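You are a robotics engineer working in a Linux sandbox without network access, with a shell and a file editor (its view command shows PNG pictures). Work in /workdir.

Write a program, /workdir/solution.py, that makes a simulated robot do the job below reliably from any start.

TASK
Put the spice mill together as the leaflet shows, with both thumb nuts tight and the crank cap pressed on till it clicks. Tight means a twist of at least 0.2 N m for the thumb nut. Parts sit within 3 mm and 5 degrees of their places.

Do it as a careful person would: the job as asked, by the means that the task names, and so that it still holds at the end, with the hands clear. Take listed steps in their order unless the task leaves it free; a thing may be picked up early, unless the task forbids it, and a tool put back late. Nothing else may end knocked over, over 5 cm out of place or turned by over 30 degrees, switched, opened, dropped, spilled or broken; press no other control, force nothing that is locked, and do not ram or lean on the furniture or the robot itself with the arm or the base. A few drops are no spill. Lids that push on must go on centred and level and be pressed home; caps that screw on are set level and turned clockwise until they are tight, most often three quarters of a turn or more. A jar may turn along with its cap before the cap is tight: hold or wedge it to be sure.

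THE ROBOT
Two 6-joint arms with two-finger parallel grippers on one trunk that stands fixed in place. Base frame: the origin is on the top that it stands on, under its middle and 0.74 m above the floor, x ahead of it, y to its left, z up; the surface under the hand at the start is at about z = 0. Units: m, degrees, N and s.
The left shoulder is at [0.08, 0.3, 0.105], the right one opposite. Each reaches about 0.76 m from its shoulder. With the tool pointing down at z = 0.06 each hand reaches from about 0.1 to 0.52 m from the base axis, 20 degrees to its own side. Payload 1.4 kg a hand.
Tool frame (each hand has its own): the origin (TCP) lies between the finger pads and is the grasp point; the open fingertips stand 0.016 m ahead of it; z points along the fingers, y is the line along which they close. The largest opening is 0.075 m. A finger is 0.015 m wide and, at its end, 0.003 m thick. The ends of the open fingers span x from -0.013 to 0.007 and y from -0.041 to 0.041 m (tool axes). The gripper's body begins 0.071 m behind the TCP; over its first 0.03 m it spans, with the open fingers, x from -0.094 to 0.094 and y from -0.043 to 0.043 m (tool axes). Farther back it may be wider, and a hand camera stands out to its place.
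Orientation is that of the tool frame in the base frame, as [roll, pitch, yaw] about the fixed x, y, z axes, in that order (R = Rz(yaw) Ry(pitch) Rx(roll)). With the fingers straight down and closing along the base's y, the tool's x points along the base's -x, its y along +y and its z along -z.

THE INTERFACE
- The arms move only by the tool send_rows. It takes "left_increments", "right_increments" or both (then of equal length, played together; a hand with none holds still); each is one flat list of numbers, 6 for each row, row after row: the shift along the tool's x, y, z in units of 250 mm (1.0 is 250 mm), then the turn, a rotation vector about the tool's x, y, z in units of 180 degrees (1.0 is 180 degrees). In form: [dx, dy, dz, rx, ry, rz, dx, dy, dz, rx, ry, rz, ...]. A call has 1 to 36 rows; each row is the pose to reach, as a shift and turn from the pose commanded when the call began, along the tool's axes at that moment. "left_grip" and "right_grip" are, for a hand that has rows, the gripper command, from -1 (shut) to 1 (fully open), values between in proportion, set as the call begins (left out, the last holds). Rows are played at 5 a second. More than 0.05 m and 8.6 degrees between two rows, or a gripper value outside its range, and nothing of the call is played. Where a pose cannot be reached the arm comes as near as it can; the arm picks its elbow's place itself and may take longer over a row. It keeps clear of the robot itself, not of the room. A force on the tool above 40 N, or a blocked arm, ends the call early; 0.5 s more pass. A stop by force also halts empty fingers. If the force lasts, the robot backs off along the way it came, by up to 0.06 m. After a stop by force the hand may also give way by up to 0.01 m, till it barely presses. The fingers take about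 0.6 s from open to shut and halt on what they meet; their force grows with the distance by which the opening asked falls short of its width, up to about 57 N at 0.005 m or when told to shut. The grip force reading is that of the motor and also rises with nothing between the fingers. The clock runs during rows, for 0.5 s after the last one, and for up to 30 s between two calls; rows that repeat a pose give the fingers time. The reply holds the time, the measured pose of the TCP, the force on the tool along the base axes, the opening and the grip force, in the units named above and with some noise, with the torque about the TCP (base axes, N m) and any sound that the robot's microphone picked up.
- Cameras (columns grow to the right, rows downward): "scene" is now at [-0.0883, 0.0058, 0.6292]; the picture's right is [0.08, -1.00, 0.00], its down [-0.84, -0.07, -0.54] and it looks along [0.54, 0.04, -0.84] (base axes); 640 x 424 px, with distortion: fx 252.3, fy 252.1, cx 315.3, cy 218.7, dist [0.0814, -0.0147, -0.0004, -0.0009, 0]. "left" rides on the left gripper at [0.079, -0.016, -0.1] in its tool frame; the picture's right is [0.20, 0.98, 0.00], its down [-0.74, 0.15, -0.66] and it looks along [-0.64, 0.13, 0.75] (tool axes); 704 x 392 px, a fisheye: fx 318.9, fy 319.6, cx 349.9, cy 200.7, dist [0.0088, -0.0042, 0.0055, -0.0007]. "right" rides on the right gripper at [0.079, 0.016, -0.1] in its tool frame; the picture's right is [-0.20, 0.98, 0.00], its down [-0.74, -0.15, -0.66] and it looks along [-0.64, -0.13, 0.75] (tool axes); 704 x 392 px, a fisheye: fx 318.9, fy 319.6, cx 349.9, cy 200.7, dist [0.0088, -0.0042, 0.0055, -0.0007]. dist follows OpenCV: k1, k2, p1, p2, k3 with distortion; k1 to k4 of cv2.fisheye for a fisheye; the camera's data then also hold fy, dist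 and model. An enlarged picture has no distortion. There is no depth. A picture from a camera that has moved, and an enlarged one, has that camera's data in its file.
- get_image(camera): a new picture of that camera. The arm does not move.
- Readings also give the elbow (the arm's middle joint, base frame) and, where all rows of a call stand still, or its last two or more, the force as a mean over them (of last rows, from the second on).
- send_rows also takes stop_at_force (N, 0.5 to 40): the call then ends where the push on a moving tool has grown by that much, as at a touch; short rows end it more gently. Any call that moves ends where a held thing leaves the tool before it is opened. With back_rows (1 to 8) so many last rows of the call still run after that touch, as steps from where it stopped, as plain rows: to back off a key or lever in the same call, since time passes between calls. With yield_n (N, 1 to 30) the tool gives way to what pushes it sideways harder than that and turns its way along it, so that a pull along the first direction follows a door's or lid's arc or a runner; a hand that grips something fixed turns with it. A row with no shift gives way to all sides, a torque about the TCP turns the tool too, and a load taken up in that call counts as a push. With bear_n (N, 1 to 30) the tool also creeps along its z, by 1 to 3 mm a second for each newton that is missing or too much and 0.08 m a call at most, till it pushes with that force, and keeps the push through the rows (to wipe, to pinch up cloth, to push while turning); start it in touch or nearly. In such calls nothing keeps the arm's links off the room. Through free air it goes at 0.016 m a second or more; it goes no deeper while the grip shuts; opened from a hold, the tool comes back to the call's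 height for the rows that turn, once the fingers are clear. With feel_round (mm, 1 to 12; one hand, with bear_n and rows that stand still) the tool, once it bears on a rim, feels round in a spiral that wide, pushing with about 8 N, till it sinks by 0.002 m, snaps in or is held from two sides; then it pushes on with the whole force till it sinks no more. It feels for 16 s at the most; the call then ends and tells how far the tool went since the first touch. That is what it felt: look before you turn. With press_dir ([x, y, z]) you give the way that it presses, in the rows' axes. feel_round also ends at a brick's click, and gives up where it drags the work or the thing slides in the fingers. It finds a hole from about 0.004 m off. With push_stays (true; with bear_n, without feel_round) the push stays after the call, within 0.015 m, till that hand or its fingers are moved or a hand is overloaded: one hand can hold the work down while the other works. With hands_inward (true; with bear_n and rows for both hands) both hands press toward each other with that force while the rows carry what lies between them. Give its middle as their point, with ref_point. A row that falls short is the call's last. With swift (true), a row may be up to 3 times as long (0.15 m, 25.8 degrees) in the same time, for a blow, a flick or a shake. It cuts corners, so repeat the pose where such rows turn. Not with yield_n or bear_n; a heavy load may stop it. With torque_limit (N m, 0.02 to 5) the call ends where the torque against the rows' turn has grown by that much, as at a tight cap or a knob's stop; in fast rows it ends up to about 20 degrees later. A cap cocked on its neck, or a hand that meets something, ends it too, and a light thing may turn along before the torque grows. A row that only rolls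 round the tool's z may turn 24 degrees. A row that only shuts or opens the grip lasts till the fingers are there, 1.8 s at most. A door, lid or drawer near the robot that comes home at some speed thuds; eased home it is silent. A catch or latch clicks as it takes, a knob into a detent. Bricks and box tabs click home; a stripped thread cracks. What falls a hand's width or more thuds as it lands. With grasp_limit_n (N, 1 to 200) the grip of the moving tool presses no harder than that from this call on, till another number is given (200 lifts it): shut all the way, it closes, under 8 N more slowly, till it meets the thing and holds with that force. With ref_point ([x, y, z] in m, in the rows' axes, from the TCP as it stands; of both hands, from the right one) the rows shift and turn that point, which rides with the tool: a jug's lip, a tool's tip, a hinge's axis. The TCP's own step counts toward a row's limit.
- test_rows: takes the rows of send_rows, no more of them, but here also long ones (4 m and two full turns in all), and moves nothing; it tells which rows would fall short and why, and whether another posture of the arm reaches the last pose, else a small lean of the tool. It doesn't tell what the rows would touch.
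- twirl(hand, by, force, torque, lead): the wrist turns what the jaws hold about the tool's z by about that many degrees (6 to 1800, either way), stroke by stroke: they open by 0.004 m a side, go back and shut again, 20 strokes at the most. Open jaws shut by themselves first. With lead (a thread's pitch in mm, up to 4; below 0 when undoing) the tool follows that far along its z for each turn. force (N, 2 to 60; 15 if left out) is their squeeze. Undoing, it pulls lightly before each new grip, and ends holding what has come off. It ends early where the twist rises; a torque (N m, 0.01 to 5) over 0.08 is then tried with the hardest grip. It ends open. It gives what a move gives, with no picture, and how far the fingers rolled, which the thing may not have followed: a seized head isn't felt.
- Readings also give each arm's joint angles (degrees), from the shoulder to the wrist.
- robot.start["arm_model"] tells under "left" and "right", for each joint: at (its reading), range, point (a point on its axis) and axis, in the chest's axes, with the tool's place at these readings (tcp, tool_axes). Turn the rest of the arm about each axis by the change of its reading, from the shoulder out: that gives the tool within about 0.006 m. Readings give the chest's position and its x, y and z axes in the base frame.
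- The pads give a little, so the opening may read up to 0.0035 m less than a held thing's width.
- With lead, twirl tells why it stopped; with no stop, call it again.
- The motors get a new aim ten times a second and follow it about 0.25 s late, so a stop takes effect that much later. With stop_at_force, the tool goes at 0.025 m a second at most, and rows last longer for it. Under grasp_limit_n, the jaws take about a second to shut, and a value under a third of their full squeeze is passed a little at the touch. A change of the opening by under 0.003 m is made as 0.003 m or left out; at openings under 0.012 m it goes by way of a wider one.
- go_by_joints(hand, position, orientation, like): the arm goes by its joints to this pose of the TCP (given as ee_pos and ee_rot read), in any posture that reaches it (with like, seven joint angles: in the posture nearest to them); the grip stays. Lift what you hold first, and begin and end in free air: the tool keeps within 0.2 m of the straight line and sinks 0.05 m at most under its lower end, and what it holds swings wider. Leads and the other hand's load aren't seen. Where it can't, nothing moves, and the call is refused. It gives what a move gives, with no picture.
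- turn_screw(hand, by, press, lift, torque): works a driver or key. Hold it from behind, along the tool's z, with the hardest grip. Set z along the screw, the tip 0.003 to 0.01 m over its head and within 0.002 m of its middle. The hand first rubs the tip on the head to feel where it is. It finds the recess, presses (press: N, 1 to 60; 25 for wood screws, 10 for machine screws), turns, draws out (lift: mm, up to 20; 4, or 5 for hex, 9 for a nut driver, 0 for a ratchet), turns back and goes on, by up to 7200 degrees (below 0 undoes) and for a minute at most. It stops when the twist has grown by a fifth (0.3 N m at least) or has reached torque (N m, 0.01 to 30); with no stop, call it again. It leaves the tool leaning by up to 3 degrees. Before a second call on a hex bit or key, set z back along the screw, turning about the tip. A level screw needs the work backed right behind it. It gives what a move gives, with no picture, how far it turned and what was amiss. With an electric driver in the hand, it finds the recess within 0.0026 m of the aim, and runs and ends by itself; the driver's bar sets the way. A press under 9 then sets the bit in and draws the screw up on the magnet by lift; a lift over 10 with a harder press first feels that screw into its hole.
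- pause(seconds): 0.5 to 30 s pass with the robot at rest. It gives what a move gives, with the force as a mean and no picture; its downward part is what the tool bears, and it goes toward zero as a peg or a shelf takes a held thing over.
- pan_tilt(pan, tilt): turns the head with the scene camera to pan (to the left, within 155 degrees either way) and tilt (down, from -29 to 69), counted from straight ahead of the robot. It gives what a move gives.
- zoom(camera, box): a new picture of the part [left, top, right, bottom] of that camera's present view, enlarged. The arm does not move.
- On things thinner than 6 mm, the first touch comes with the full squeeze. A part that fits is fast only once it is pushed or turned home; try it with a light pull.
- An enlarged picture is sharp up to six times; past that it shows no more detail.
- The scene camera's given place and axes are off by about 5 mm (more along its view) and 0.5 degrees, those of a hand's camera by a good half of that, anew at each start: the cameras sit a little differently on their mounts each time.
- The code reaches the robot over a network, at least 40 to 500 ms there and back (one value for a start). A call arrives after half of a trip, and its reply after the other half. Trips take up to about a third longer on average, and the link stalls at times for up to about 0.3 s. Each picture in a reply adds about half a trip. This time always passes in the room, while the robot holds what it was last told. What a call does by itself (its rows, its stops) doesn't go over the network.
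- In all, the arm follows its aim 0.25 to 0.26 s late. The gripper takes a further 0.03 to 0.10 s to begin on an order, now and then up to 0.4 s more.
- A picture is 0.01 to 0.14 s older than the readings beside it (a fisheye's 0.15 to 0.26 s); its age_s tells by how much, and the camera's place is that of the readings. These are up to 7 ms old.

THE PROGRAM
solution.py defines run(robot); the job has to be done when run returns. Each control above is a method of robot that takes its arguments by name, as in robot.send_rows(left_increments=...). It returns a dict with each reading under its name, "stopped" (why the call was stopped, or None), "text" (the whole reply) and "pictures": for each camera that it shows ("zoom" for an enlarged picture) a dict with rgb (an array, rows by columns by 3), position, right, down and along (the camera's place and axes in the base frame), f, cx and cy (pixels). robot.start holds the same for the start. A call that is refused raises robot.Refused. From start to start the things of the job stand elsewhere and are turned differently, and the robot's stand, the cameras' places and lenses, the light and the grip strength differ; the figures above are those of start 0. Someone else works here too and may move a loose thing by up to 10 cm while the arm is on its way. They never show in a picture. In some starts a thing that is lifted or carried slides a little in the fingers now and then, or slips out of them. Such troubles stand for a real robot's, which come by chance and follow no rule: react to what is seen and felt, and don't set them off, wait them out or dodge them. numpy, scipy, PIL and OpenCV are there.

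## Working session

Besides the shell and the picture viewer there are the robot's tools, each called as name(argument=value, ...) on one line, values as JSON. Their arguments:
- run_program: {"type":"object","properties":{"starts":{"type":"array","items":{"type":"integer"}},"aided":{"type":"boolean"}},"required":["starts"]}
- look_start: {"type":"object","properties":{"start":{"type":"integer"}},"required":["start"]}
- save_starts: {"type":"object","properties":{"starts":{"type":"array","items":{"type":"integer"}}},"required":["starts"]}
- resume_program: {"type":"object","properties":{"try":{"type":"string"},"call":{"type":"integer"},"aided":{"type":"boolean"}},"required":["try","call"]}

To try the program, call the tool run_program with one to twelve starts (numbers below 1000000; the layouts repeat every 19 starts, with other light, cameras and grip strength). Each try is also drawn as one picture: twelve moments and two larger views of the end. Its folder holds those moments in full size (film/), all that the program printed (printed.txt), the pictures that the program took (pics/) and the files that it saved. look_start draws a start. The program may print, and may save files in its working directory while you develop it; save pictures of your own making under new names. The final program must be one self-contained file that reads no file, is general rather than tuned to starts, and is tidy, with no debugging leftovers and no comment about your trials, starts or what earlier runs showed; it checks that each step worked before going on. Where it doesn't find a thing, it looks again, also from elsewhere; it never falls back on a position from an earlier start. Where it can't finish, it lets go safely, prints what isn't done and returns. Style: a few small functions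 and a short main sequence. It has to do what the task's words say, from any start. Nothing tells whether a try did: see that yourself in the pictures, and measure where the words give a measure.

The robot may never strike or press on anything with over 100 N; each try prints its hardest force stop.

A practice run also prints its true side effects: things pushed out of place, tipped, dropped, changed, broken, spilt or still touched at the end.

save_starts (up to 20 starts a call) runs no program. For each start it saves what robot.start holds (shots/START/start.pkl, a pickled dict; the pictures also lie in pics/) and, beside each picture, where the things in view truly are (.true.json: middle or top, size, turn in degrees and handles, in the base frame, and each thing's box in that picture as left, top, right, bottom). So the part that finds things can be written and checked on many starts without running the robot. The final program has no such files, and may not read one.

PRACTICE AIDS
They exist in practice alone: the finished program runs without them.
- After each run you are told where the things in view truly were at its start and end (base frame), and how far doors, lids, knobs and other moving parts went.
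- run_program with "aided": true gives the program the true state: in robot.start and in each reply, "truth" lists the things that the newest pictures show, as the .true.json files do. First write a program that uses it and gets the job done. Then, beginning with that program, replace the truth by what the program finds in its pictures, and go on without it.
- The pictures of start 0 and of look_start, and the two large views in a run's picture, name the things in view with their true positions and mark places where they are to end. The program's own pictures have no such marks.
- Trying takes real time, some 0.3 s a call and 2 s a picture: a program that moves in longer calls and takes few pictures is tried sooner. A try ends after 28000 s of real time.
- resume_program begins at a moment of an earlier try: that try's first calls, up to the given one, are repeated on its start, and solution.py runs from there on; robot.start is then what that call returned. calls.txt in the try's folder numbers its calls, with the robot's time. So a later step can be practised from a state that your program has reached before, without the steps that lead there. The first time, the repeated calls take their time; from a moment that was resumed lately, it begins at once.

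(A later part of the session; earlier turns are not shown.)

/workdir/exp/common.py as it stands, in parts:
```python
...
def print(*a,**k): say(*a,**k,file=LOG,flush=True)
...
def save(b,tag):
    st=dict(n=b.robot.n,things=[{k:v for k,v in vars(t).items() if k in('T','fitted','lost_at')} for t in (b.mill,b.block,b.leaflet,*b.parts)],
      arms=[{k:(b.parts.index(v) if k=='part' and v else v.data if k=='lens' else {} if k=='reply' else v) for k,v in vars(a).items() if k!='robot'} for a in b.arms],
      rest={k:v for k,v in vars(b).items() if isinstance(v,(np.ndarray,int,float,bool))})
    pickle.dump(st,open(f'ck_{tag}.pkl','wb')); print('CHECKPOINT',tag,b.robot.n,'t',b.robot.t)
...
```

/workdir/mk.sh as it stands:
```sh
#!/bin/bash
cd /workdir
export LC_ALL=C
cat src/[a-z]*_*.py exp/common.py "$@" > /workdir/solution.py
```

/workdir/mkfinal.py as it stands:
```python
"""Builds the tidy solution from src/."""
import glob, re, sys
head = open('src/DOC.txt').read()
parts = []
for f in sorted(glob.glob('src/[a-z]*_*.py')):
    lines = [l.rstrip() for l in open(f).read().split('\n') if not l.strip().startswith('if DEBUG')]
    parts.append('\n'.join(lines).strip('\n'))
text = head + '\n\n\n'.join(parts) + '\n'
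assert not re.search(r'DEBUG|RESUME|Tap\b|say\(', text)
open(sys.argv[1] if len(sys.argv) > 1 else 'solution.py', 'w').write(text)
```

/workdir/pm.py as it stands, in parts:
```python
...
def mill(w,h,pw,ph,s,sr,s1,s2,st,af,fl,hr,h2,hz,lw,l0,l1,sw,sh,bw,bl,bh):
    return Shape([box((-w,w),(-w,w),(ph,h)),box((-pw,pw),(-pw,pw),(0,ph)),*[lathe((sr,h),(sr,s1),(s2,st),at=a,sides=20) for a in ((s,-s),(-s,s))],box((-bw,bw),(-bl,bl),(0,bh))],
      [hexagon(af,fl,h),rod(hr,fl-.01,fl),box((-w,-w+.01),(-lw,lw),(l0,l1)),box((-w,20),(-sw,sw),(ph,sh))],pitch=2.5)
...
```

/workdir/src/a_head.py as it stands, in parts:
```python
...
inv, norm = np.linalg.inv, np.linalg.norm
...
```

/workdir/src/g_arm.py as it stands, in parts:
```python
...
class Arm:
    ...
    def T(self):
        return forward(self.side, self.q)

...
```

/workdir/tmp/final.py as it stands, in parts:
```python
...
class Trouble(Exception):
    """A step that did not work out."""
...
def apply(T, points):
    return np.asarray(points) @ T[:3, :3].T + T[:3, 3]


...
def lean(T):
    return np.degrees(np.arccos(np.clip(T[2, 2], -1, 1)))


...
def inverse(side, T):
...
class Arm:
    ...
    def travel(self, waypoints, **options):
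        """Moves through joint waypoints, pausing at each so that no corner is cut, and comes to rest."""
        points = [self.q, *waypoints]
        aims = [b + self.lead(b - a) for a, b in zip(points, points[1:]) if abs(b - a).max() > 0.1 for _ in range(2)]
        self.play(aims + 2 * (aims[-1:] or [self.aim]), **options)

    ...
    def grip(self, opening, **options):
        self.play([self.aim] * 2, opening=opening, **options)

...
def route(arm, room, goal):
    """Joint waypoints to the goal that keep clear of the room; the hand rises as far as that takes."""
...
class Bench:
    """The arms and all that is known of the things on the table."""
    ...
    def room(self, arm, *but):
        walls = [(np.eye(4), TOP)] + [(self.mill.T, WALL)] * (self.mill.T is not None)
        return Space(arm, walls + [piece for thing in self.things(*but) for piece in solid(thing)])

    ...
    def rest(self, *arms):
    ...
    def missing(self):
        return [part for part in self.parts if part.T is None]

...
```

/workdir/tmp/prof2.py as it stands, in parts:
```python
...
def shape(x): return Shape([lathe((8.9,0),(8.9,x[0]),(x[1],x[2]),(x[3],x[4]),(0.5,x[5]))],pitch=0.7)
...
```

resume_program(try="069_start94", call=218, aided=true)

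```text
start 94: the program ran to its end; ended at 702 s after 167 calls; force stops 0; side effects: none; picture: runs/070_start94/film.png
truly, at the start (base frame, m): mill drawer middle [0.26, 0.234, 0.02], turned -92.0 degrees; ring burr middle [0.471, 0.164, 0.013], turned -175.0 degrees; burr spindle middle [0.472, 0.269, 0.063], turned -123.0 degrees; brass hopper middle [0.436, -0.17, 0.032], turned -156.0 degrees; mill crank middle [0.224, -0.214, 0.016], turned -151.0 degrees; thumb nut middle [0.188, -0.103, 0.009], turned 175.0 degrees; thumb nut middle [0.334, -0.296, 0.009], turned -64.0 degrees; crank cap middle [0.292, 0.116, 0.009], turned -115.0 degrees; spindle block middle [0.472, 0.269, 0.008], turned -123.0 degrees; leaflet middle [0.629, 0.18, 0.133], turned -90.0 degrees
truly, at the end (base frame, m): mill drawer middle [0.29, -0.021, 0.029], turned -90.0 degrees; ring burr middle [0.325, -0.02, 0.073], turned 150.0 degrees; burr spindle middle [0.325, -0.02, 0.107], turned -163.0 degrees; brass hopper middle [0.325, -0.021, 0.106], turned -46.0 degrees; mill crank middle [0.224, -0.214, 0.016], turned -151.0 degrees; thumb nut middle [0.188, -0.103, 0.009], turned 175.0 degrees; thumb nut middle [0.334, -0.296, 0.009], turned -64.0 degrees; crank cap middle [0.292, 0.116, 0.009], turned -115.0 degrees; spindle block middle [0.472, 0.269, 0.008], turned -123.0 degrees; leaflet middle [0.629, 0.18, 0.133], turned -90.0 degrees
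```

```bash
cd /workdir; grep -v "NOTE\|align\|dip\|sight\|advance\|check" runs/070_start94/log.txt | cut -c1-190 | tail -62; cat tmp/d.sh; head -c 2500 exp/drop5.py
```

```text
     hopper [-0. -0. -1.] share 0.47 merit 1.19 heading 37
     hopper [-0.    0.99 -0.11] share 0.76 merit 1.68 heading -141
     hopper [ 0.17  0.98 -0.11] share 0.61 merit 1.53 heading -136
     hopper [-0.17  0.98 -0.11] share 0.66 merit 1.59 heading -144
    hopper [-0.03  0.99 -0.13] share 0.76 shown 0.95 filled 0.86 of patch 0.98
  patch [ 0.43 -0.14] 2115 hopper #1
  patch [0.48 0.28] 1034 block #2
  patch [ 0.23 -0.21] 422 crank #3
  patch [ 0.34 -0.3 ] 184 thumb nut #4
  patch [ 0.19 -0.1 ] 159 thumb nut #5
  patch [ 0.02 -0.53] 94 None #6
  patch [0.29 0.12] 89 crank cap #7
calib [ 0.36  0.11 -0.15 -2.61 -0.41 -0.29 -0.66 -0.06  0.08 -1.76 -0.4  -2.73 12.83 -6.7  -0.26] rms 0.891229486014863
     hopper [-0. -0. -1.] share 0.29 merit 1.27 heading 23
     hopper [-0.    0.99 -0.11] share 0.83 merit 1.81 heading -141
     hopper [ 0.17  0.98 -0.11] share 0.50 merit 1.47 heading -147
     hopper [-0.17  0.98 -0.11] share 0.60 merit 1.58 heading -138
  inspect hopper 0.83 84 [ 424.13 -152.     32.16] #24
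turn hopper (0, 1, -0.115) -2.6 right tilts 2 0 lean 84 83 [ 0.4  -0.13] [ 0.46 -0.24]
  spot hopper 0.83 [ 0.47  1.67 -3.89  0.41  0.5   0.01] #25
   far [-16.66  -4.32  -5.18  -0.48   4.69   0.33]
  spot hopper 0.81 [ 0.14  0.33  0.38 -0.62 -0.39 -0.1 ] #26
   near [-2.74 -0.54  2.2  -0.33  0.04 -0.3 ]
   at [-1.23 -0.99  0.41 -0.34  0.04 -0.05] [2.7 0.6 1.3]
  hold hopper 20.4 51.0N 0.72 [ 1.07 -0.73  0.81  0.27  0.27 -0.08] [26.37 -1.2  14.09] #27
   twisted 0.83 0.86 0.03 6.329096971327292
  hold hopper 20.0 51.3N 0.83 [ 0.8  -0.17  0.65 -0.27 -3.91  0.58] [26.16 -1.03 16.51] #28
     hopper [-0. -0. -1.] share 0.40 merit 1.36 heading 165
     hopper [-0.    0.99 -0.11] share 0.78 merit 1.76 heading -0
     hopper [ 0.17  0.98 -0.11] share 0.83 merit 1.80 heading -1
     hopper [-0.17  0.98 -0.11] share 0.60 merit 1.58 heading -2
    hopper [ 0.1   0.99 -0.11] share 0.83 shown 1.00 filled 0.86 of patch 0.89
  patch [ 0.49 -0.23] 2331 hopper #29
     hopper [-0. -0. -1.] share 0.29 merit 1.23 heading 22
     hopper [-0.    0.99 -0.11] share 0.88 merit 1.83 heading -0
     hopper [ 0.17  0.98 -0.11] share 0.88 merit 1.83 heading -0
     hopper [-0.17  0.98 -0.11] share 0.49 merit 1.45 heading -1
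  inspect hopper 0.88 83 [ 459.71 -207.57   31.9 ] #30
turn hopper (0.17, 1, -0.115) 8.8 left tilts 53 31 lean 83 0 [ 0.46 -0.24] [0.25 0.24]
  spot hopper 0.83 [-0.75 -2.11 -3.84 -0.09 -0.11 -0.53] #31
   far [-1.22  2.41 -9.07  0.52  1.2  -0.38]
  spot hopper 0.81 [-1.27 -0.19  1.04 -0.56  0.02 -0.15] #32
   near [-2.4   1.05 -0.93 -0.32  0.16 -0.25]
   at [ 0.39 -2.11 -2.18  0.12 -0.19 -0.04] [-5.6  5.8  0.3]
  hold hopper 20.0 50.8N 0.79 [ 0.71 -0.46 -0.73 -1.53 -0.22  0.47] [-14.23  -0.14  33.21] #33
route margin -1.0782394409179688
  hold hopper 19.6 51.1N 0.83 [-1.93  0.81  3.75  4.1   1.4  -6.67] [-15.4   -0.11  37.26] #34
plan hopper -0.2 left21 40 -45
relay 1.4 left hopper 21 0 [0.16 0.09] 0
  spot hopper 0.84 [-1.2   0.13 -2.73 -0.02  0.59  0.17] #35
   far [-1.17  0.77 -2.51  0.09  1.34  0.2 ]
  spot hopper 0.83 [ 0.94 -0.4   0.59 -0.15 -0.24 -0.09] #36
   near [-0.47 -0.06  3.95 -0.01 -0.62 -0.13]
   at [ 0.03 -1.11  2.53 -0.17 -0.62  0.02] [-0.6  1.4  1.8]
  hold hopper 20.0 50.9N 0.83 [ 0.19 -0.03 -0.58  0.03  0.01 -0.23] [16.44 -0.15 31.3 ] #37
  hold hopper 20.0 50.9N 0.83 [ 0.08 -0.07 -0.12 -0.01 -0.05 -0.02] [16.49 -0.22 31.19] #38
  hold hopper 20.0 51.2N 0.78 [ 0.24  0.11 -0.34  0.02 -0.19  0.03] [16.62 -0.12 30.91] #43
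   shake [-1.53  2.66  1.13  0.38  0.32  0.19] [-0.6 -0.5  1. ]
  spot hopper 0.80 [ 0.17 -0.67  1.16 -0.66  0.23 -0.73] #49
  confirm hopper True [ 0.17 -0.67  1.16 -0.66  0.23 -0.73]
  BIAS seat hopper 0.81 along -0.37 of 180 [ 0.2  -0.3   1.26] in tool [23.35  0.54 68.67]
CHECKPOINT 3 164 t 700.0
for r in /workdir/runs/$1*; do echo "== $r"; grep -E "^(DROP|TRUE|FOUND|turn|Mishap|Not done|GAVE|UPRIGHT|   STOP)" $r/log.txt | sed 's/array//g; s/[][()]//g; s/\.,/,/g; s/  */ /g; s/thumb //; s/crank cap/cap/; s/ring burr/ring/' | cut -c1-110 | awk '{printf "%s%s", ($1=="FOUND"||$1=="UPRIGHT"?" | ":"\n"), $0}'; echo; done

# opens the fingers over the mill once for each part
RNG4=None; DONE4=set()
real_lower=lower
def lower(bench,arm,seat,*a,**k):
    global RNG4
    part=arm.part
    if RNG4 is None: RNG4=np.random.default_rng(int(abs(bench.mill.T[:2,3]).sum()*1e7))
    if part not in DONE4 and part.name in FORCE:
        DONE4.add(part)
        P=pose(apply(bench.mill.T,np.array(FORCE[part.name])*MM)-apply(arm.T@arm.hold,part.shape.middle))@arm.T
        arm.glide(P); arm.grip(arm.opening+10)
        print('DROP',part.name,'call',bench.robot.n,(apply(inv(bench.mill.T)@arm.T@arm.hold,part.shape.middle)*1000).round())
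        arm.grip(arm.opening); arm.grip(0)
        raise Trouble('dropped')
    return real_lower(bench,arm,seat,*a,**k)
real_update=Bench.update
def true_of(b,part):
    r=b.robot.get_image(camera='scene'); key={'drawer':'mill drawer','ring burr':'ring burr','spindle':'burr spindle','hopper':'brass hopper','crank':'mill crank'}.get(part.name,part.name)
    ts=[t for t in r.get('truth',[]) if t['name']==key]
    ts.sort(key=lambda t:-min([norm(np.array(t['centre'])-p.T[:3,3]) for p in b.parts if p is not part and p.name==part.name and p.T is not None],default=0))
    return [((apply(inv(b.mill.T),t['centre'])*1000).round(),t['yaw'],t.get('tilt')) for t in ts[:1]]
def update(b):
    lost=[p for p in b.parts if p.lost_at is not None]
    if lost:
        b.rest(*b.arms)
        for p in lost: print('TRUE',p.name,*true_of(b,p))
    real_update(b)
    for p in lost: print('FOUND',p.name,None if p.T is None else ((apply(inv(b.mill.T)@p.T,p.shape.middle)*1000).round(),round(lean(p.T))), 'call',b.robot.n)
Bench.update=update
FORCE={'ring burr':(-4,6,107),'crank':(17,18,192),'crank cap':(28,51,199)}
```

```bash
cd /workdir; cat > exp/drop6.py <<'EOF'

# opens the fingers at random points on the way to the seat
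COUNT={'hopper':3}; LAST='hopper'; RNG=[None]; LEFT={}
TRIES=16
real_go=Bench.go
def go(b,arm,T,**o):
    import sys
    part=arm.part
    if RNG[0] is None and b.mill.T is not None: RNG[0]=np.random.default_rng(int(abs(b.mill.T[:2,3]).sum()*1e7))
    if part and sys._getframe(1).f_code.co_name.startswith(('fit_','slide')) and LEFT.setdefault(part,COUNT.get(part.name,0))>0:
        LEFT[part]-=1
        arm.offset=arm.usual_offset
        way=np.array([arm.q,*route(arm,b.room(arm),inverse(arm.side,T))]); L=np.r_[0,np.cumsum(abs(np.diff(way,axis=0)).max(1))]
        s=RNG[0].uniform(.3,.95)*L[-1]; q=np.array([np.interp(s,L,w) for w in way.T])
        arm.travel([*way[1:][L[1:]<s],q]); arm.grip(arm.opening+10)
        print('DROP',part.name,'call',b.robot.n,(apply(inv(b.mill.T)@arm.T@arm.hold,part.shape.middle)*1000).round(),round(lean(arm.T@arm.hold)))
        arm.grip(arm.opening); arm.grip(0)
        raise Trouble('dropped')
    return real_go(b,arm,T,**o)
Bench.go=go
real_update=Bench.update
def true_of(b,part):
    r=b.robot.get_image(camera='scene'); key={'drawer':'mill drawer','ring burr':'ring burr','spindle':'burr spindle','hopper':'brass hopper','crank':'mill crank'}.get(part.name,part.name)
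    ts=[t for t in r.get('truth',[]) if t['name']==key]
    ts.sort(key=lambda t:-min([norm(np.array(t['centre'])-p.T[:3,3]) for p in b.parts if p is not part and p.name==part.name and p.T is not None],default=0))
    return [((apply(inv(b.mill.T),t['centre'])*1000).round(),t['yaw'],t.get('tilt')) for t in ts[:1]]
def update(b):
    lost=[p for p in b.parts if p.lost_at is not None]
    if lost:
        b.rest(*b.arms)
        for p in lost: print('TRUE',p.name,*true_of(b,p))
    real_update(b)
    for p in lost: print('FOUND',None if p.T is None else round(lean(p.T)), 'call',b.robot.n)
    b.nf=getattr(b,'nf',0)+1 if b.missing() else 0
    if b.nf>=2: print('GAVE up'); raise SystemExit
Bench.update=update
real_install=install
def install(bench,part,fit):
    real_install(bench,part,fit)
    if part.name==LAST: print('UPRIGHT fitted'); raise SystemExit
say=lambda *a,**k: __import__('builtins').print(*a,**k) if k else None
EOF
./mk.sh exp/drop6.py; python3 -c "import solution"; rm -f log.txt lag.txt
```

```text
(no output)
```

run_program(starts=[0,1,2,3,4,5,6,8,9,12,14,18], aided=true)

```text
start 0: the program ran to its end; ended at 1036 s after 489 calls; force stops 0; side effects: none; picture: runs/071_start0/film.png
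truly, at the start (base frame, m): mill drawer middle [0.131, 0.158, 0.02], turned -140.0 degrees; burr spindle middle [0.38, 0.508, 0.063], turned -83.0 degrees; brass hopper middle [0.539, -0.054, 0.032], turned 16.0 degrees; mill crank middle [0.138, 0.031, 0.016], turned -44.0 degrees; thumb nut middle [0.251, 0.034, 0.009], turned -29.0 degrees; thumb nut middle [0.133, -0.16, 0.009], turned -130.0 degrees; crank cap middle [0.415, 0.32, 0.009], turned -14.0 degrees; leaflet middle [0.581, 0.453, 0.133], turned -103.0 degrees; spindle block middle [0.38, 0.508, 0.008], turned -83.0 degrees
truly, at the end (base frame, m): mill drawer middle [0.29, 0.179, 0.029], turned -90.0 degrees; ring burr middle [0.325, 0.18, 0.073], turned 30.0 degrees; burr spindle middle [0.325, 0.18, 0.107], turned -151.0 degrees; brass hopper middle [0.404, -0.259, 0.032], turned -122.0 degrees; mill crank middle [0.138, 0.031, 0.016], turned -44.0 degrees; thumb nut middle [0.251, 0.034, 0.009], turned -29.0 degrees; thumb nut middle [0.133, -0.16, 0.009], turned -130.0 degrees; crank cap middle [0.415, 0.32, 0.009], turned -14.0 degrees

start 1: the program ran to its end; ended at 650 s after 379 calls; force stops 0; side effects: none; picture: runs/071_start1/film.png
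truly, at the start (base frame, m): mill drawer middle [0.176, -0.065, 0.02], turned -177.0 degrees; ring burr middle [0.395, 0.071, 0.013], turned -12.0 degrees; burr spindle middle [0.254, 0.168, 0.063], turned -123.0 degrees; brass hopper middle [0.548, -0.31, 0.032], turned 50.0 degrees; mill crank middle [0.327, -0.386, 0.016], turned -93.0 degrees; thumb nut middle [0.464, 0.012, 0.009], turned 167.0 degrees; thumb nut middle [0.36, -0.204, 0.009], turned 98.0 degrees; crank cap middle [0.119, 0.124, 0.009], turned -164.0 degrees; spindle block middle [0.254, 0.168, 0.008], turned -123.0 degrees; leaflet middle [0.623, 0.175, 0.133], turned -90.0 degrees; wooden key middle [0.315, 0.711, 0.006], turned -87.0 degrees
truly, at the end (base frame, m): mill drawer middle [0.29, -0.07, 0.029], turned -90.0 degrees; ring burr middle [0.325, -0.069, 0.073], turned -30.0 degrees; burr spindle middle [0.325, -0.07, 0.107], turned -149.0 degrees; brass hopper middle [0.456, -0.167, 0.034], turned 157.0 degrees; mill crank middle [0.327, -0.386, 0.016], turned -93.0 degrees; thumb nut middle [0.464, 0.012, 0.009], turned 167.0 degrees; thumb nut middle [0.358, -0.204, 0.009], turned 97.0 degrees; crank cap middle [0.119, 0.124, 0.009], turned -164.0 degrees; spindle block middle [0.254, 0.168, 0.008], turned -123.0 degrees

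start 2: the program ran to its end; ended at 6236 s after 3788 calls; force stops 0; side effects: none; picture: runs/071_start2/film.png
truly, at the start (base frame, m): mill drawer middle [0.189, -0.232, 0.02], turned -86.0 degrees; ring burr middle [0.473, 0.069, 0.013], turned -155.0 degrees; burr spindle middle [0.303, 0.144, 0.063], turned -112.0 degrees; brass hopper middle [0.334, -0.474, 0.032], turned -178.0 degrees; mill crank middle [0.255, -0.337, 0.016], turned 143.0 degrees; thumb nut middle [0.403, 0.06, 0.009], turned 9.0 degrees; thumb nut middle [0.199, -0.432, 0.009], turned 16.0 degrees; crank cap middle [0.104, 0.04, 0.009], turned -80.0 degrees; spindle block middle [0.303, 0.144, 0.008], turned -112.0 degrees; leaflet middle [0.629, 0.08, 0.133], turned -90.0 degrees; wooden key middle [0.315, 0.661, 0.006], turned -87.0 degrees; wooden key middle [0.315, 0.713, 0.006], turned -93.0 degrees
truly, at the end (base frame, m): mill drawer middle [0.29, -0.119, 0.029], turned -90.0 degrees; ring burr middle [0.325, -0.12, 0.073], turned 150.0 degrees; burr spindle middle [0.356, -0.094, 0.088], turned -59.0 degrees; brass hopper middle [0.247, 0.302, 0.032], turned -117.0 degrees; mill crank middle [0.255, -0.337, 0.016], turned 143.0 degrees; thumb nut middle [0.403, 0.06, 0.009], turned 9.0 degrees; thumb nut middle [0.199, -0.432, 0.009], turned 16.0 degrees; crank cap middle [0.104, 0.04, 0.009], turned -80.0 degrees

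start 3: the program ran to its end; ended at 787 s after 344 calls; force stops 0; side effects: none; picture: runs/071_start3/film.png
truly, at the start (base frame, m): mill drawer middle [0.306, 0.155, 0.02], turned -95.0 degrees; ring burr middle [0.147, 0.193, 0.013], turned -107.0 degrees; burr spindle middle [0.334, 0.295, 0.063], turned -103.0 degrees; brass hopper middle [0.427, -0.169, 0.032], turned 39.0 degrees; mill crank middle [0.198, -0.121, 0.016], turned -44.0 degrees; thumb nut middle [0.211, 0.078, 0.009], turned 63.0 degrees; thumb nut middle [0.42, -0.364, 0.009], turned -179.0 degrees; crank cap middle [0.255, 0.261, 0.009], turned 131.0 degrees; spindle block middle [0.334, 0.295, 0.008], turned -103.0 degrees; leaflet middle [0.578, 0.182, 0.133], turned -97.0 degrees
truly, at the end (base frame, m): mill drawer middle [0.29, -0.019, 0.029], turned -90.0 degrees; ring burr middle [0.325, -0.02, 0.073], turned -150.0 degrees; burr spindle middle [0.325, -0.019, 0.107], turned -151.0 degrees; brass hopper middle [0.405, -0.084, 0.086], turned 77.0 degrees; mill crank middle [0.198, -0.121, 0.016], turned -44.0 degrees; thumb nut middle [0.211, 0.078, 0.009], turned 63.0 degrees; thumb nut middle [0.42, -0.364, 0.009], turned -179.0 degrees; crank cap middle [0.255, 0.261, 0.009], turned 131.0 degrees; spindle block middle [0.333, 0.295, 0.008], turned -103.0 degrees

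start 4: the program ran to its end; ended at 1403 s after 889 calls; force stops 0; side effects: mill hopper was dropped, not set down; picture: runs/071_start4/film.png
truly, at the start (base frame, m): mill drawer middle [0.196, 0.217, 0.02], turned -65.0 degrees; ring burr middle [0.447, 0.143, 0.013], turned 158.0 degrees; burr spindle middle [0.33, 0.256, 0.063], turned -126.0 degrees; brass hopper middle [0.431, -0.231, 0.032], turned -36.0 degrees; mill crank middle [0.103, -0.04, 0.016], turned -81.0 degrees; thumb nut middle [0.461, 0.038, 0.009], turned 178.0 degrees; thumb nut middle [0.229, -0.282, 0.009], turned -41.0 degrees; crank cap middle [0.471, 0.28, 0.009], turned 76.0 degrees; spindle block middle [0.33, 0.256, 0.008], turned -126.0 degrees; leaflet middle [0.629, 0.18, 0.133], turned -90.0 degrees
truly, at the end (base frame, m): mill drawer middle [0.29, -0.021, 0.029], turned -90.0 degrees; ring burr middle [0.325, -0.019, 0.073], turned -90.0 degrees; burr spindle middle [0.47, -0.007, 0.009], turned 31.0 degrees; brass hopper middle [0.325, -0.019, 0.106], turned -45.0 degrees; mill crank middle [0.462, -0.124, 0.016], turned -113.0 degrees; thumb nut middle [0.461, 0.038, 0.009], turned 178.0 degrees; thumb nut middle [0.229, -0.282, 0.009], turned -41.0 degrees; crank cap middle [0.471, 0.28, 0.009], turned 76.0 degrees; spindle block middle [0.322, 0.259, 0.008], turned -120.0 degrees; leaflet middle [0.63, 0.18, 0.133], turned -90.0 degrees

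start 5: the program ran to its end; ended at 5326 s after 3369 calls; force stops 0; side effects: none; picture: runs/071_start5/film.png
truly, at the start (base frame, m): mill drawer middle [0.265, 0.249, 0.02], turned 51.0 degrees; ring burr middle [0.394, 0.219, 0.013], turned 26.0 degrees; burr spindle middle [0.404, 0.353, 0.063], turned -81.0 degrees; brass hopper middle [0.508, -0.064, 0.032], turned 172.0 degrees; mill crank middle [0.32, -0.206, 0.016], turned 107.0 degrees; thumb nut middle [0.422, -0.216, 0.009], turned 41.0 degrees; thumb nut middle [0.145, 0.078, 0.009], turned -143.0 degrees; crank cap middle [0.252, 0.363, 0.009], turned -148.0 degrees; spindle block middle [0.404, 0.353, 0.008], turned -81.0 degrees; leaflet middle [0.617, 0.261, 0.133], turned -91.0 degrees
truly, at the end (base frame, m): mill drawer middle [0.29, 0.029, 0.029], turned -90.0 degrees; ring burr middle [0.324, 0.03, 0.073], turned -29.0 degrees; burr spindle middle [0.353, 0.001, 0.088], turned 21.0 degrees; brass hopper middle [0.268, 0.235, 0.032], turned 59.0 degrees; mill crank middle [0.32, -0.206, 0.016], turned 107.0 degrees; thumb nut middle [0.421, -0.216, 0.009], turned 41.0 degrees; thumb nut middle [0.14, -0.091, 0.009], turned -144.0 degrees; crank cap middle [0.252, 0.363, 0.009], turned -148.0 degrees; spindle block middle [0.404, 0.353, 0.008], turned -81.0 degrees

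start 6: the program ran to its end; ended at 502 s after 284 calls; force stops 0; side effects: none; picture: runs/071_start6/film.png
truly, at the start (base frame, m): mill drawer middle [0.306, -0.135, 0.02], turned 172.0 degrees; ring burr middle [0.189, 0.176, 0.013], turned -114.0 degrees; burr spindle middle [0.346, 0.315, 0.063], turned -105.0 degrees; brass hopper middle [0.284, -0.32, 0.032], turned -45.0 degrees; mill crank middle [0.53, -0.105, 0.016], turned -91.0 degrees; thumb nut middle [0.417, -0.101, 0.009], turned 31.0 degrees; thumb nut middle [0.335, 0.177, 0.009], turned -155.0 degrees; crank cap middle [0.454, 0.097, 0.009], turned 57.0 degrees; spindle block middle [0.346, 0.315, 0.008], turned -105.0 degrees; leaflet middle [0.603, 0.244, 0.133], turned -94.0 degrees
truly, at the end (base frame, m): mill drawer middle [0.29, 0.03, 0.029], turned -90.0 degrees; ring burr middle [0.325, 0.03, 0.073], turned -30.0 degrees; burr spindle middle [0.324, 0.03, 0.107], turned -153.0 degrees; brass hopper middle [0.488, -0.346, 0.034], turned 144.0 degrees; mill crank middle [0.53, -0.105, 0.016], turned -91.0 degrees; thumb nut middle [0.418, -0.103, 0.009], turned 28.0 degrees; thumb nut middle [0.335, 0.177, 0.009], turned -155.0 degrees; crank cap middle [0.454, 0.097, 0.009], turned 57.0 degrees; spindle block middle [0.344, 0.315, 0.008], turned -105.0 degrees; leaflet middle [0.603, 0.244, 0.133], turned -94.0 degrees

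start 8: the program ran to its end; ended at 6829 s after 4110 calls; force stops 0; side effects: none; picture: runs/071_start8/film.png
truly, at the start (base frame, m): mill drawer middle [0.184, 0.11, 0.02], turned -54.0 degrees; ring burr middle [0.431, 0.322, 0.013], turned 168.0 degrees; burr spindle middle [0.298, 0.265, 0.063], turned -101.0 degrees; brass hopper middle [0.428, -0.26, 0.032], turned -120.0 degrees; mill crank middle [0.171, -0.165, 0.016], turned 54.0 degrees; thumb nut middle [0.314, -0.523, 0.009], turned 171.0 degrees; thumb nut middle [0.291, -0.266, 0.009], turned -116.0 degrees; crank cap middle [0.443, -0.088, 0.009], turned -58.0 degrees; spindle block middle [0.298, 0.265, 0.008], turned -101.0 degrees; leaflet middle [0.611, 0.21, 0.133], turned -88.0 degrees; wooden key middle [0.315, 0.711, 0.006], turned -87.0 degrees
truly, at the end (base frame, m): mill drawer middle [0.29, -0.071, 0.029], turned -90.0 degrees; ring burr middle [0.324, -0.07, 0.073], turned 150.0 degrees; burr spindle middle [0.368, -0.066, 0.087], turned -113.0 degrees; brass hopper middle [0.185, 0.114, 0.032], turned -62.0 degrees; mill crank middle [0.379, -0.407, 0.016], turned -153.0 degrees; thumb nut middle [0.314, -0.523, 0.009], turned 171.0 degrees; thumb nut middle [0.291, -0.266, 0.009], turned -116.0 degrees; crank cap middle [0.528, -0.288, 0.009], turned -1.0 degrees; spindle block middle [0.297, 0.265, 0.008], turned -100.0 degrees; leaflet middle [0.611, 0.21, 0.133], turned -88.0 degrees

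start 9: the program ran to its end; ended at 549 s after 248 calls; force stops 0; side effects: none; picture: runs/071_start9/film.png
truly, at the start (base frame, m): mill drawer middle [0.146, 0.148, 0.02], turned 152.0 degrees; ring burr middle [0.25, 0.506, 0.013], turned -67.0 degrees; burr spindle middle [0.354, 0.456, 0.063], turned -109.0 degrees; brass hopper middle [0.391, -0.121, 0.032], turned 126.0 degrees; mill crank middle [0.12, -0.155, 0.016], turned -70.0 degrees; thumb nut middle [0.269, 0.043, 0.009], turned 103.0 degrees; thumb nut middle [0.467, 0.076, 0.009], turned 146.0 degrees; crank cap middle [0.328, 0.364, 0.009], turned 15.0 degrees; leaflet middle [0.573, 0.367, 0.133], turned -94.0 degrees; spindle block middle [0.354, 0.456, 0.008], turned -109.0 degrees
truly, at the end (base frame, m): mill drawer middle [0.29, 0.179, 0.029], turned -90.0 degrees; ring burr middle [0.467, 0.459, 0.027], turned 54.0 degrees; burr spindle middle [0.354, 0.456, 0.063], turned -109.0 degrees; brass hopper middle [0.391, -0.121, 0.032], turned 126.0 degrees; mill crank middle [0.12, -0.155, 0.016], turned -70.0 degrees; thumb nut middle [0.269, 0.043, 0.009], turned 103.0 degrees; thumb nut middle [0.467, 0.076, 0.009], turned 146.0 degrees; crank cap middle [0.328, 0.364, 0.009], turned 15.0 degrees

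start 12: the program ran to its end; ended at 733 s after 378 calls; force stops 0; side effects: none; picture: runs/071_start12/film.png
truly, at the start (base frame, m): mill drawer middle [0.2, 0.208, 0.02], turned -77.0 degrees; ring burr middle [0.391, 0.167, 0.013], turned 148.0 degrees; burr spindle middle [0.416, 0.271, 0.063], turned -96.0 degrees; brass hopper middle [0.562, -0.129, 0.032], turned -56.0 degrees; mill crank middle [0.272, -0.254, 0.016], turned 52.0 degrees; thumb nut middle [0.183, -0.07, 0.009], turned -55.0 degrees; thumb nut middle [0.451, -0.155, 0.009], turned -180.0 degrees; crank cap middle [0.341, -0.152, 0.009], turned 99.0 degrees; spindle block middle [0.416, 0.271, 0.008], turned -96.0 degrees; leaflet middle [0.586, 0.295, 0.133], turned -93.0 degrees
truly, at the end (base frame, m): mill drawer middle [0.29, -0.019, 0.029], turned -90.0 degrees; ring burr middle [0.325, -0.02, 0.073], turned 90.0 degrees; burr spindle middle [0.325, -0.02, 0.107], turned -133.0 degrees; brass hopper middle [0.709, -0.017, 0.034], turned -88.0 degrees; mill crank middle [0.272, -0.254, 0.016], turned 52.0 degrees; thumb nut middle [0.125, 0.12, 0.009], turned -54.0 degrees; thumb nut middle [0.451, -0.155, 0.009], turned -180.0 degrees; crank cap middle [0.341, -0.152, 0.009], turned 99.0 degrees; spindle block middle [0.414, 0.272, 0.008], turned -96.0 degrees

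start 14: the program ran to its end; ended at 2132 s after 907 calls; force stops 0; side effects: none; picture: runs/071_start14/film.png
truly, at the start (base frame, m): mill drawer middle [0.126, -0.058, 0.02], turned -30.0 degrees; ring burr middle [0.24, 0.163, 0.013], turned 7.0 degrees; burr spindle middle [0.38, 0.096, 0.063], turned -124.0 degrees; brass hopper middle [0.495, -0.263, 0.032], turned -109.0 degrees; mill crank middle [0.26, -0.382, 0.016], turned 83.0 degrees; thumb nut middle [0.464, -0.113, 0.009], turned 151.0 degrees; thumb nut middle [0.314, -0.471, 0.009], turned 89.0 degrees; crank cap middle [0.291, 0.179, 0.009], turned -86.0 degrees; spindle block middle [0.38, 0.096, 0.008], turned -124.0 degrees; leaflet middle [0.605, 0.186, 0.133], turned -91.0 degrees; wooden key middle [0.315, 0.711, 0.006], turned -87.0 degrees
truly, at the end (base frame, m): mill drawer middle [0.29, -0.07, 0.029], turned -90.0 degrees; ring burr middle [0.325, -0.07, 0.073], turned -30.0 degrees; burr spindle middle [0.324, -0.104, 0.101], turned -148.0 degrees; brass hopper middle [0.214, -0.135, 0.032], turned -118.0 degrees; mill crank middle [0.26, -0.382, 0.016], turned 83.0 degrees; thumb nut middle [0.464, -0.113, 0.009], turned 151.0 degrees; thumb nut middle [0.314, -0.471, 0.009], turned 89.0 degrees; crank cap middle [0.291, 0.179, 0.009], turned -86.0 degrees

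start 18: the program ran to its end; ended at 642 s after 338 calls; force stops 0; side effects: mill hopper on the floor; picture: runs/071_start18/film.png
truly, at the start (base frame, m): mill drawer middle [0.26, 0.234, 0.02], turned -92.0 degrees; ring burr middle [0.471, 0.164, 0.013], turned -175.0 degrees; burr spindle middle [0.472, 0.269, 0.063], turned -123.0 degrees; brass hopper middle [0.436, -0.17, 0.032], turned -156.0 degrees; mill crank middle [0.224, -0.214, 0.016], turned -151.0 degrees; thumb nut middle [0.188, -0.103, 0.009], turned 175.0 degrees; thumb nut middle [0.334, -0.296, 0.009], turned -64.0 degrees; crank cap middle [0.292, 0.116, 0.009], turned -115.0 degrees; spindle block middle [0.472, 0.269, 0.008], turned -123.0 degrees; leaflet middle [0.629, 0.18, 0.133], turned -90.0 degrees
truly, at the end (base frame, m): mill drawer middle [0.29, -0.021, 0.029], turned -90.0 degrees; ring burr middle [0.325, -0.019, 0.073], turned 150.0 degrees; burr spindle middle [0.322, 0.003, 0.107], turned -162.0 degrees; mill crank middle [0.224, -0.214, 0.016], turned -151.0 degrees; thumb nut middle [0.188, -0.103, 0.009], turned 175.0 degrees; thumb nut middle [0.334, -0.296, 0.009], turned -64.0 degrees; crank cap middle [0.292, 0.116, 0.009], turned -115.0 degrees
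```

```bash
cd /workdir; python3 mkfinal.py; cp solution.py old/final_072.py; cp -r src old/src_072; bash tmp/d.sh 071 | sed 's/Mishap: /M:/; s/^turn hopper [^a-z]*\(left\|right\)/turn \1/' | awk '/^==/{n=0} {n++; if(n<=15) print}' | cut -c1-130
```

```text
== /workdir/runs/071_start0

DROP hopper call 280 94. -107. 191. 7
M:dropped.
TRUE hopper 15, -97, 37, -2.0, 96 | FOUND 84 call 295
turn right tilts 55 31 lean 84 0 0.26 0.11 0.46 -0.09
M:the hopper is not where it was.
TRUE hopper 15, -97, 37, -2.0, 96 | FOUND 88 call 311
turn right tilts 51 36 lean 88 1 0.35 0.1 0.34 -0.27
DROP hopper call 367 62. -72. 240. 6
M:dropped.
TRUE hopper 83, -430, 32, -122.0, 150 | FOUND None call 425
M:the hopper is not to be found.
TRUE hopper 83, -430, 32, -122.0, 150 | FOUND None call 489
GAVE up
== /workdir/runs/071_start1

DROP hopper call 238 41. -32. 228. 5
M:dropped.
TRUE hopper 108, -130, 34, 18.0, 83 | FOUND 86 call 252
turn right tilts 3 0 lean 86 84 0.44 -0.16 0.48 -0.27
M:the hopper sits askew in the fingers.
TRUE hopper -130, -322, 33, 179.0, 84 | FOUND 85 call 283
turn right tilts 18 50 lean 85 16 0.22 -0.42 0.46 -0.4 
TRUE hopper 101, -346, 32, 149.0, 0 | FOUND 0 call 307
DROP hopper call 324 90. -157. 182. 4
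M:dropped.
TRUE hopper 123, -106, 34, 157.0, 83 | FOUND 84 call 338
M:no hand can take the hopper.
M:no hand can take the hopper.
== /workdir/runs/071_start12

M:the nut is not where it was.
TRUE nut -171, 39, 9, -54.0, 0 | FOUND 2 call 68
DROP hopper call 242 166. -62. 153. 5
M:dropped.
TRUE hopper 177, -57, 32, -62.0, 0 | FOUND 0 call 256
DROP hopper call 268 102. -10. 242. 15
M:dropped.
TRUE hopper 383, 12, 34, -88.0, 83 | FOUND None call 325
M:the hopper is not to be found.
TRUE hopper 383, 12, 34, -88.0, 83 | FOUND None call 378
GAVE up
== /workdir/runs/071_start14

DROP hopper call 215 -8. -8. 226. 3
M:dropped.
TRUE hopper -14, 2, 106, -11.0, 0 | FOUND 1 call 232
DROP hopper call 243 -7. -6. 220. 1
M:dropped.
TRUE hopper -129, -61, 32, -84.0, 150 | FOUND 84 call 304
M:no hand can take the hopper.
M:no hand can take the hopper.
M:no hand can take the hopper.
M:no hand can take the hopper.
M:no hand can take the hopper.
M:no hand can take the hopper.
M:the hopper is not to be found.
== /workdir/runs/071_start18

DROP hopper call 205 13. -38. 343. 19
M:dropped.
TRUE hopper -24, -915, -708, 149.0, 0 | FOUND None call 274
M:the hopper is not to be found.
TRUE hopper | FOUND None call 338
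GAVE up
== /workdir/runs/071_start2

M:the ring is not where it was.
TRUE ring 147, 262, 13, -159.0, 0 | FOUND 0 call 133
DROP hopper call 230 -24. -19. 263. 11
M:dropped.
TRUE hopper -181, -96, 33, -84.0, 84 | FOUND 84 call 244
turn right tilts 17 50 lean 84 16 0.09 -0.23 0.46 -0.4 
TRUE hopper 162, -246, 32, -30.0, 0 | FOUND 0 call 274
DROP hopper call 290 142. -130. 157. 5
M:dropped.
TRUE hopper 156, -136, 32, -52.0, 0 | FOUND 0 call 304
DROP hopper call 322 155. -79. 188. 13
M:dropped.
TRUE hopper 198, -16, 33, 29.0, 84 | FOUND 84 call 341
== /workdir/runs/071_start3

DROP hopper call 209 41. -66. 211. 9
M:dropped.
TRUE hopper 71, -68, 85, 78.0, 56 | FOUND None call 278
M:the hopper is not to be found.
TRUE hopper 71, -64, 86, 77.0, 52 | FOUND None call 344
GAVE up
== /workdir/runs/071_start4

DROP hopper call 266 -31. -33. 299. 15
M:dropped.
TRUE hopper -132, 108, 32, 91.0, 0 | FOUND 1 call 280
DROP hopper call 290 -47. 23. 249. 15
M:dropped.
TRUE hopper -179, -50, 34, 117.0, 83 | FOUND 84 call 304
turn left tilts 18 51 lean 84 16 0.1 -0.09 0.37 0.38
TRUE hopper 80, 400, 32, -170.0, 0 | FOUND 2 call 331
DROP hopper call 344 51. 85. 216. 5
M:dropped.
TRUE hopper 103, 244, 32, 122.0, 0 | FOUND 1 call 358
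M:the hopper does not go in. | UPRIGHT fitted
== /workdir/runs/071_start5

DROP hopper call 212 14. 19. 325. 19
M:dropped.
TRUE hopper 54, 23, 106, 124.0, 0 | FOUND 84 call 258
turn left tilts 1 0 lean 84 83 0.39 0.16 0.27 0.27
TRUE hopper -47, 200, 33, -31.0, 84 | FOUND 83 call 280
turn right tilts 53 30 lean 83 0 0.26 0.27 0.25 -0.36
DROP hopper call 314 6. -343. 116. 10
M:dropped.
TRUE hopper -14, -390, 32, 147.0, 0 | FOUND 1 call 328
DROP hopper call 339 55. -198. 172. 7
M:dropped.
TRUE hopper 67, -198, 40, 162.0, 15 | FOUND 15 call 353
M:the hopper does not go in.
== /workdir/runs/071_start6

M:the hopper is not where it was.
TRUE hopper -30, -421, 32, -47.0, 0 | FOUND 1 call 192
DROP hopper call 204 55. -303. 135. 5
M:dropped.
TRUE hopper -3, -319, 32, -42.0, 0 | FOUND 1 call 218
DROP hopper call 229 29. -88. 221. 3
M:dropped.
TRUE hopper 150, -381, 34, 144.0, 83 | FOUND 80 call 243
M:no hand can take the hopper.
M:no hand can take the hopper.
M:no hand can take the hopper.
M:no hand can take the hopper.
M:no hand can take the hopper.
== /workdir/runs/071_start8

M:the drawer is not where it was.
TRUE drawer -41, 184, 20, -45.0, 0 | FOUND 178 call 101
turn drawer 0.07, 0, 1 10.0 right tilts 45 43 lean 178 90 0.25 0.11 0.29 0.12
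TRUE drawer -27, 162, 57, 87.0, 90 | FOUND 89 call 126
turn drawer 1, 0, 0 10.0 right tilts 53 36 lean 89 0 0.32 0.12 0.33 0.15
DROP hopper call 347 -15. -37. 289. 15
M:dropped.
TRUE hopper 123, 8, 34, -152.0, 83 | FOUND 83 call 362
turn left tilts 28 38 lean 83 16 0.48 -0.05 0.36 0.15
TRUE hopper 49, 189, 32, 117.0, 0 | FOUND 1 call 385
DROP hopper call 397 12. 16. 212. 1
M:dropped.
TRUE hopper -55, -24, 112, 135.0, 101 | FOUND 101 call 414
== /workdir/runs/071_start9

 STOP 140 stopped in row 18 left hand: the held thing left the tool; the commanded pose is now the measured on
M:the left arm was stopped stopped in row 18 left hand: the held thing left the tool; the commanded pose
TRUE ring 123, 288, 27, 54.0, 76 | FOUND None call 196
M:the ring is not to be found.
TRUE ring 123, 288, 27, 54.0, 76 | FOUND None call 248
GAVE up
```

run_program(starts=[96], aided=false)

```text
start 96: the program ran to its end; ended at 1450 s after 948 calls; force stops 0; side effects: none; picture: runs/072_start96/film.png
truly, at the start (base frame, m): mill drawer middle [0.176, -0.065, 0.02], turned -177.0 degrees; ring burr middle [0.395, 0.071, 0.013], turned -12.0 degrees; burr spindle middle [0.254, 0.168, 0.063], turned -123.0 degrees; brass hopper middle [0.548, -0.31, 0.032], turned 50.0 degrees; mill crank middle [0.327, -0.386, 0.016], turned -93.0 degrees; thumb nut middle [0.464, 0.012, 0.009], turned 167.0 degrees; thumb nut middle [0.36, -0.204, 0.009], turned 98.0 degrees; crank cap middle [0.119, 0.124, 0.009], turned -164.0 degrees; spindle block middle [0.254, 0.168, 0.008], turned -123.0 degrees; leaflet middle [0.623, 0.175, 0.133], turned -90.0 degrees; wooden key middle [0.315, 0.711, 0.006], turned -87.0 degrees
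truly, at the end (base frame, m): mill drawer middle [0.29, -0.069, 0.029], turned -90.0 degrees; ring burr middle [0.325, -0.069, 0.073], turned -30.0 degrees; burr spindle middle [0.324, -0.07, 0.107], turned -149.0 degrees; brass hopper middle [0.324, -0.07, 0.106], turned 135.0 degrees; mill crank middle [0.325, -0.107, 0.157], turned -89.0 degrees; thumb nut middle [0.376, -0.121, 0.086], turned -143.0 degrees; thumb nut middle [0.274, -0.019, 0.086], turned -169.0 degrees; crank cap middle [0.324, -0.07, 0.162], turned 153.0 degrees; spindle block middle [0.253, 0.169, 0.008], turned -123.0 degrees
Mishap: the right arm was stopped (stopped in row 12 (right hand): the held thing left the tool; the commanded pose is now the measured one).
Mishap: the right arm was stopped (stopped in row 5 (right hand): the held thing left the tool; the commanded pose is now the measured one).
The mill is put together.
```

```bash
cd /workdir; cmp solution.py old/final_072.py && echo tidy; for r in runs/0{60,64,66,71}_*; do grep -A60 "left the tool" $r/log.txt | grep -m3 -E "STOP|inspect |TRUE" | cut -c1-75 | tr '\n' '|' | sed "s#^#${r#runs/} #"; grep -q "left the tool" $r/log.txt && echo; done 2>/dev/null | sed 's/stopped in //; s/the held thing left.*tool//; s/  */ /g' | cut -c1-190; for r in runs/0{67,69,72}_*; do grep -H "left the tool" $r/printed.txt | cut -c6-18,50-100; done
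```

```text
tidy
060_start36 STOP 130 row 12 (right hand): ; t| inspect drawer 0.77 1 [173.98 178.32 18.88] #48| inspect crank 0.94 1 [ 308.83 -180.2 12.65] #49|
060_start40 STOP 133 row 5 (left hand): ; th| inspect crank 0.93 1 [ 294.58 -370.15 16.48] #119|
060_start41 STOP 114 row 7 (left hand): ; th|
060_start42 STOP 277 row 6 (left hand): ; the| inspect hopper 0.66 83 [ 165.33 -113.24 34.47] #74| inspect hopper 0.88 1 [367.11 388.83 27.28] #80|
064_start46 STOP 82 row 9 (right hand): ; the| inspect crank 0.85 1 [80.29 -1.46 18.78] #42|
064_start47 STOP 684 row 5 (left hand): ; the| inspect crank 0.8 90 [287.99 -38. 8.37] #118| inspect crank 0.84 0 [167.81 0.41 19.19] #125|
064_start48 STOP 251 row 8 (right hand): ; th| inspect hopper 0.84 0 [ 314.07 -161.07 30.89] #75|
064_start49 STOP 80 row 9 (left hand): ; th|
064_start52 STOP 237 row 4 (left hand): ; the| inspect spindle 0.53 95 [461.12 41.49 8.42] #69| inspect spindle 0.67 99 [457.75 43.29 11.45] #71|
064_start54 STOP 60 row 9 (left hand): ; th|
066_start59 STOP 474 row 10 (right hand): ; t|
071_start5 STOP 593 row 13 (left hand): ; th|TRUE hopper (array([ 8., 157., 32.]), -138.0, 0)| inspect hopper 0.86 0 [302.33 198.79 30.15] #152|
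071_start8 STOP 446 row 7 (left hand): ; the|TRUE hopper (array([-79., 198., 32.]), -84.0, 0)| inspect hopper 0.84 1 [234.86 148.15 31.95] #127|
071_start9 STOP 140 row 18 (left hand): ; th|TRUE ring burr (array([123., 288., 27.]), 54.0, 76)|
067_start75/p was stopped (stopped in row 13 (left hand): the he
067_start77/pm was stopped (stopped in row 8 (right hand): the h
067_start79/p was stopped (stopped in row 11 (left hand): the he
069_start84/p was stopped (stopped in row 14 (left hand): the he
069_start93/p was stopped (stopped in row 6 (left hand): the hel
069_start94/pm was stopped (stopped in row 8 (right hand): the h
072_start96/pm was stopped (stopped in row 12 (right hand): the 
072_start96/pm was stopped (stopped in row 5 (right hand): the h
```

```bash
cd /workdir; rm -f tmp/a.png; python3 - <<'EOF'
from PIL import Image, ImageDraw
import glob
runs=['2','3','5','8','9','14','18','1']
W=Image.new('RGB',(1280,640))
for k,s in enumerate(runs):
    f=sorted(glob.glob(f'runs/071_start{s}/pics/*_scene.png'),key=lambda p:int(p.split('/')[-1].split('_')[0]))[-1]
    im=Image.open(f); y={'2':-.12,'3':-.02,'5':.03,'8':-.07,'9':.42,'14':-.07,'18':-.02,'1':-.1}[s]
    cx=int(320-y*400); cy=150 if s=='9' else 190
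    c=im.crop((cx-70,cy-70,cx+70,cy+70)).resize((320,320),Image.LANCZOS); ImageDraw.Draw(c).text((4,4),s,fill='red'); W.paste(c,(k%4*320,k//4*320))
W.save('tmp/a.png')
EOF
```

```text
(no output)
```

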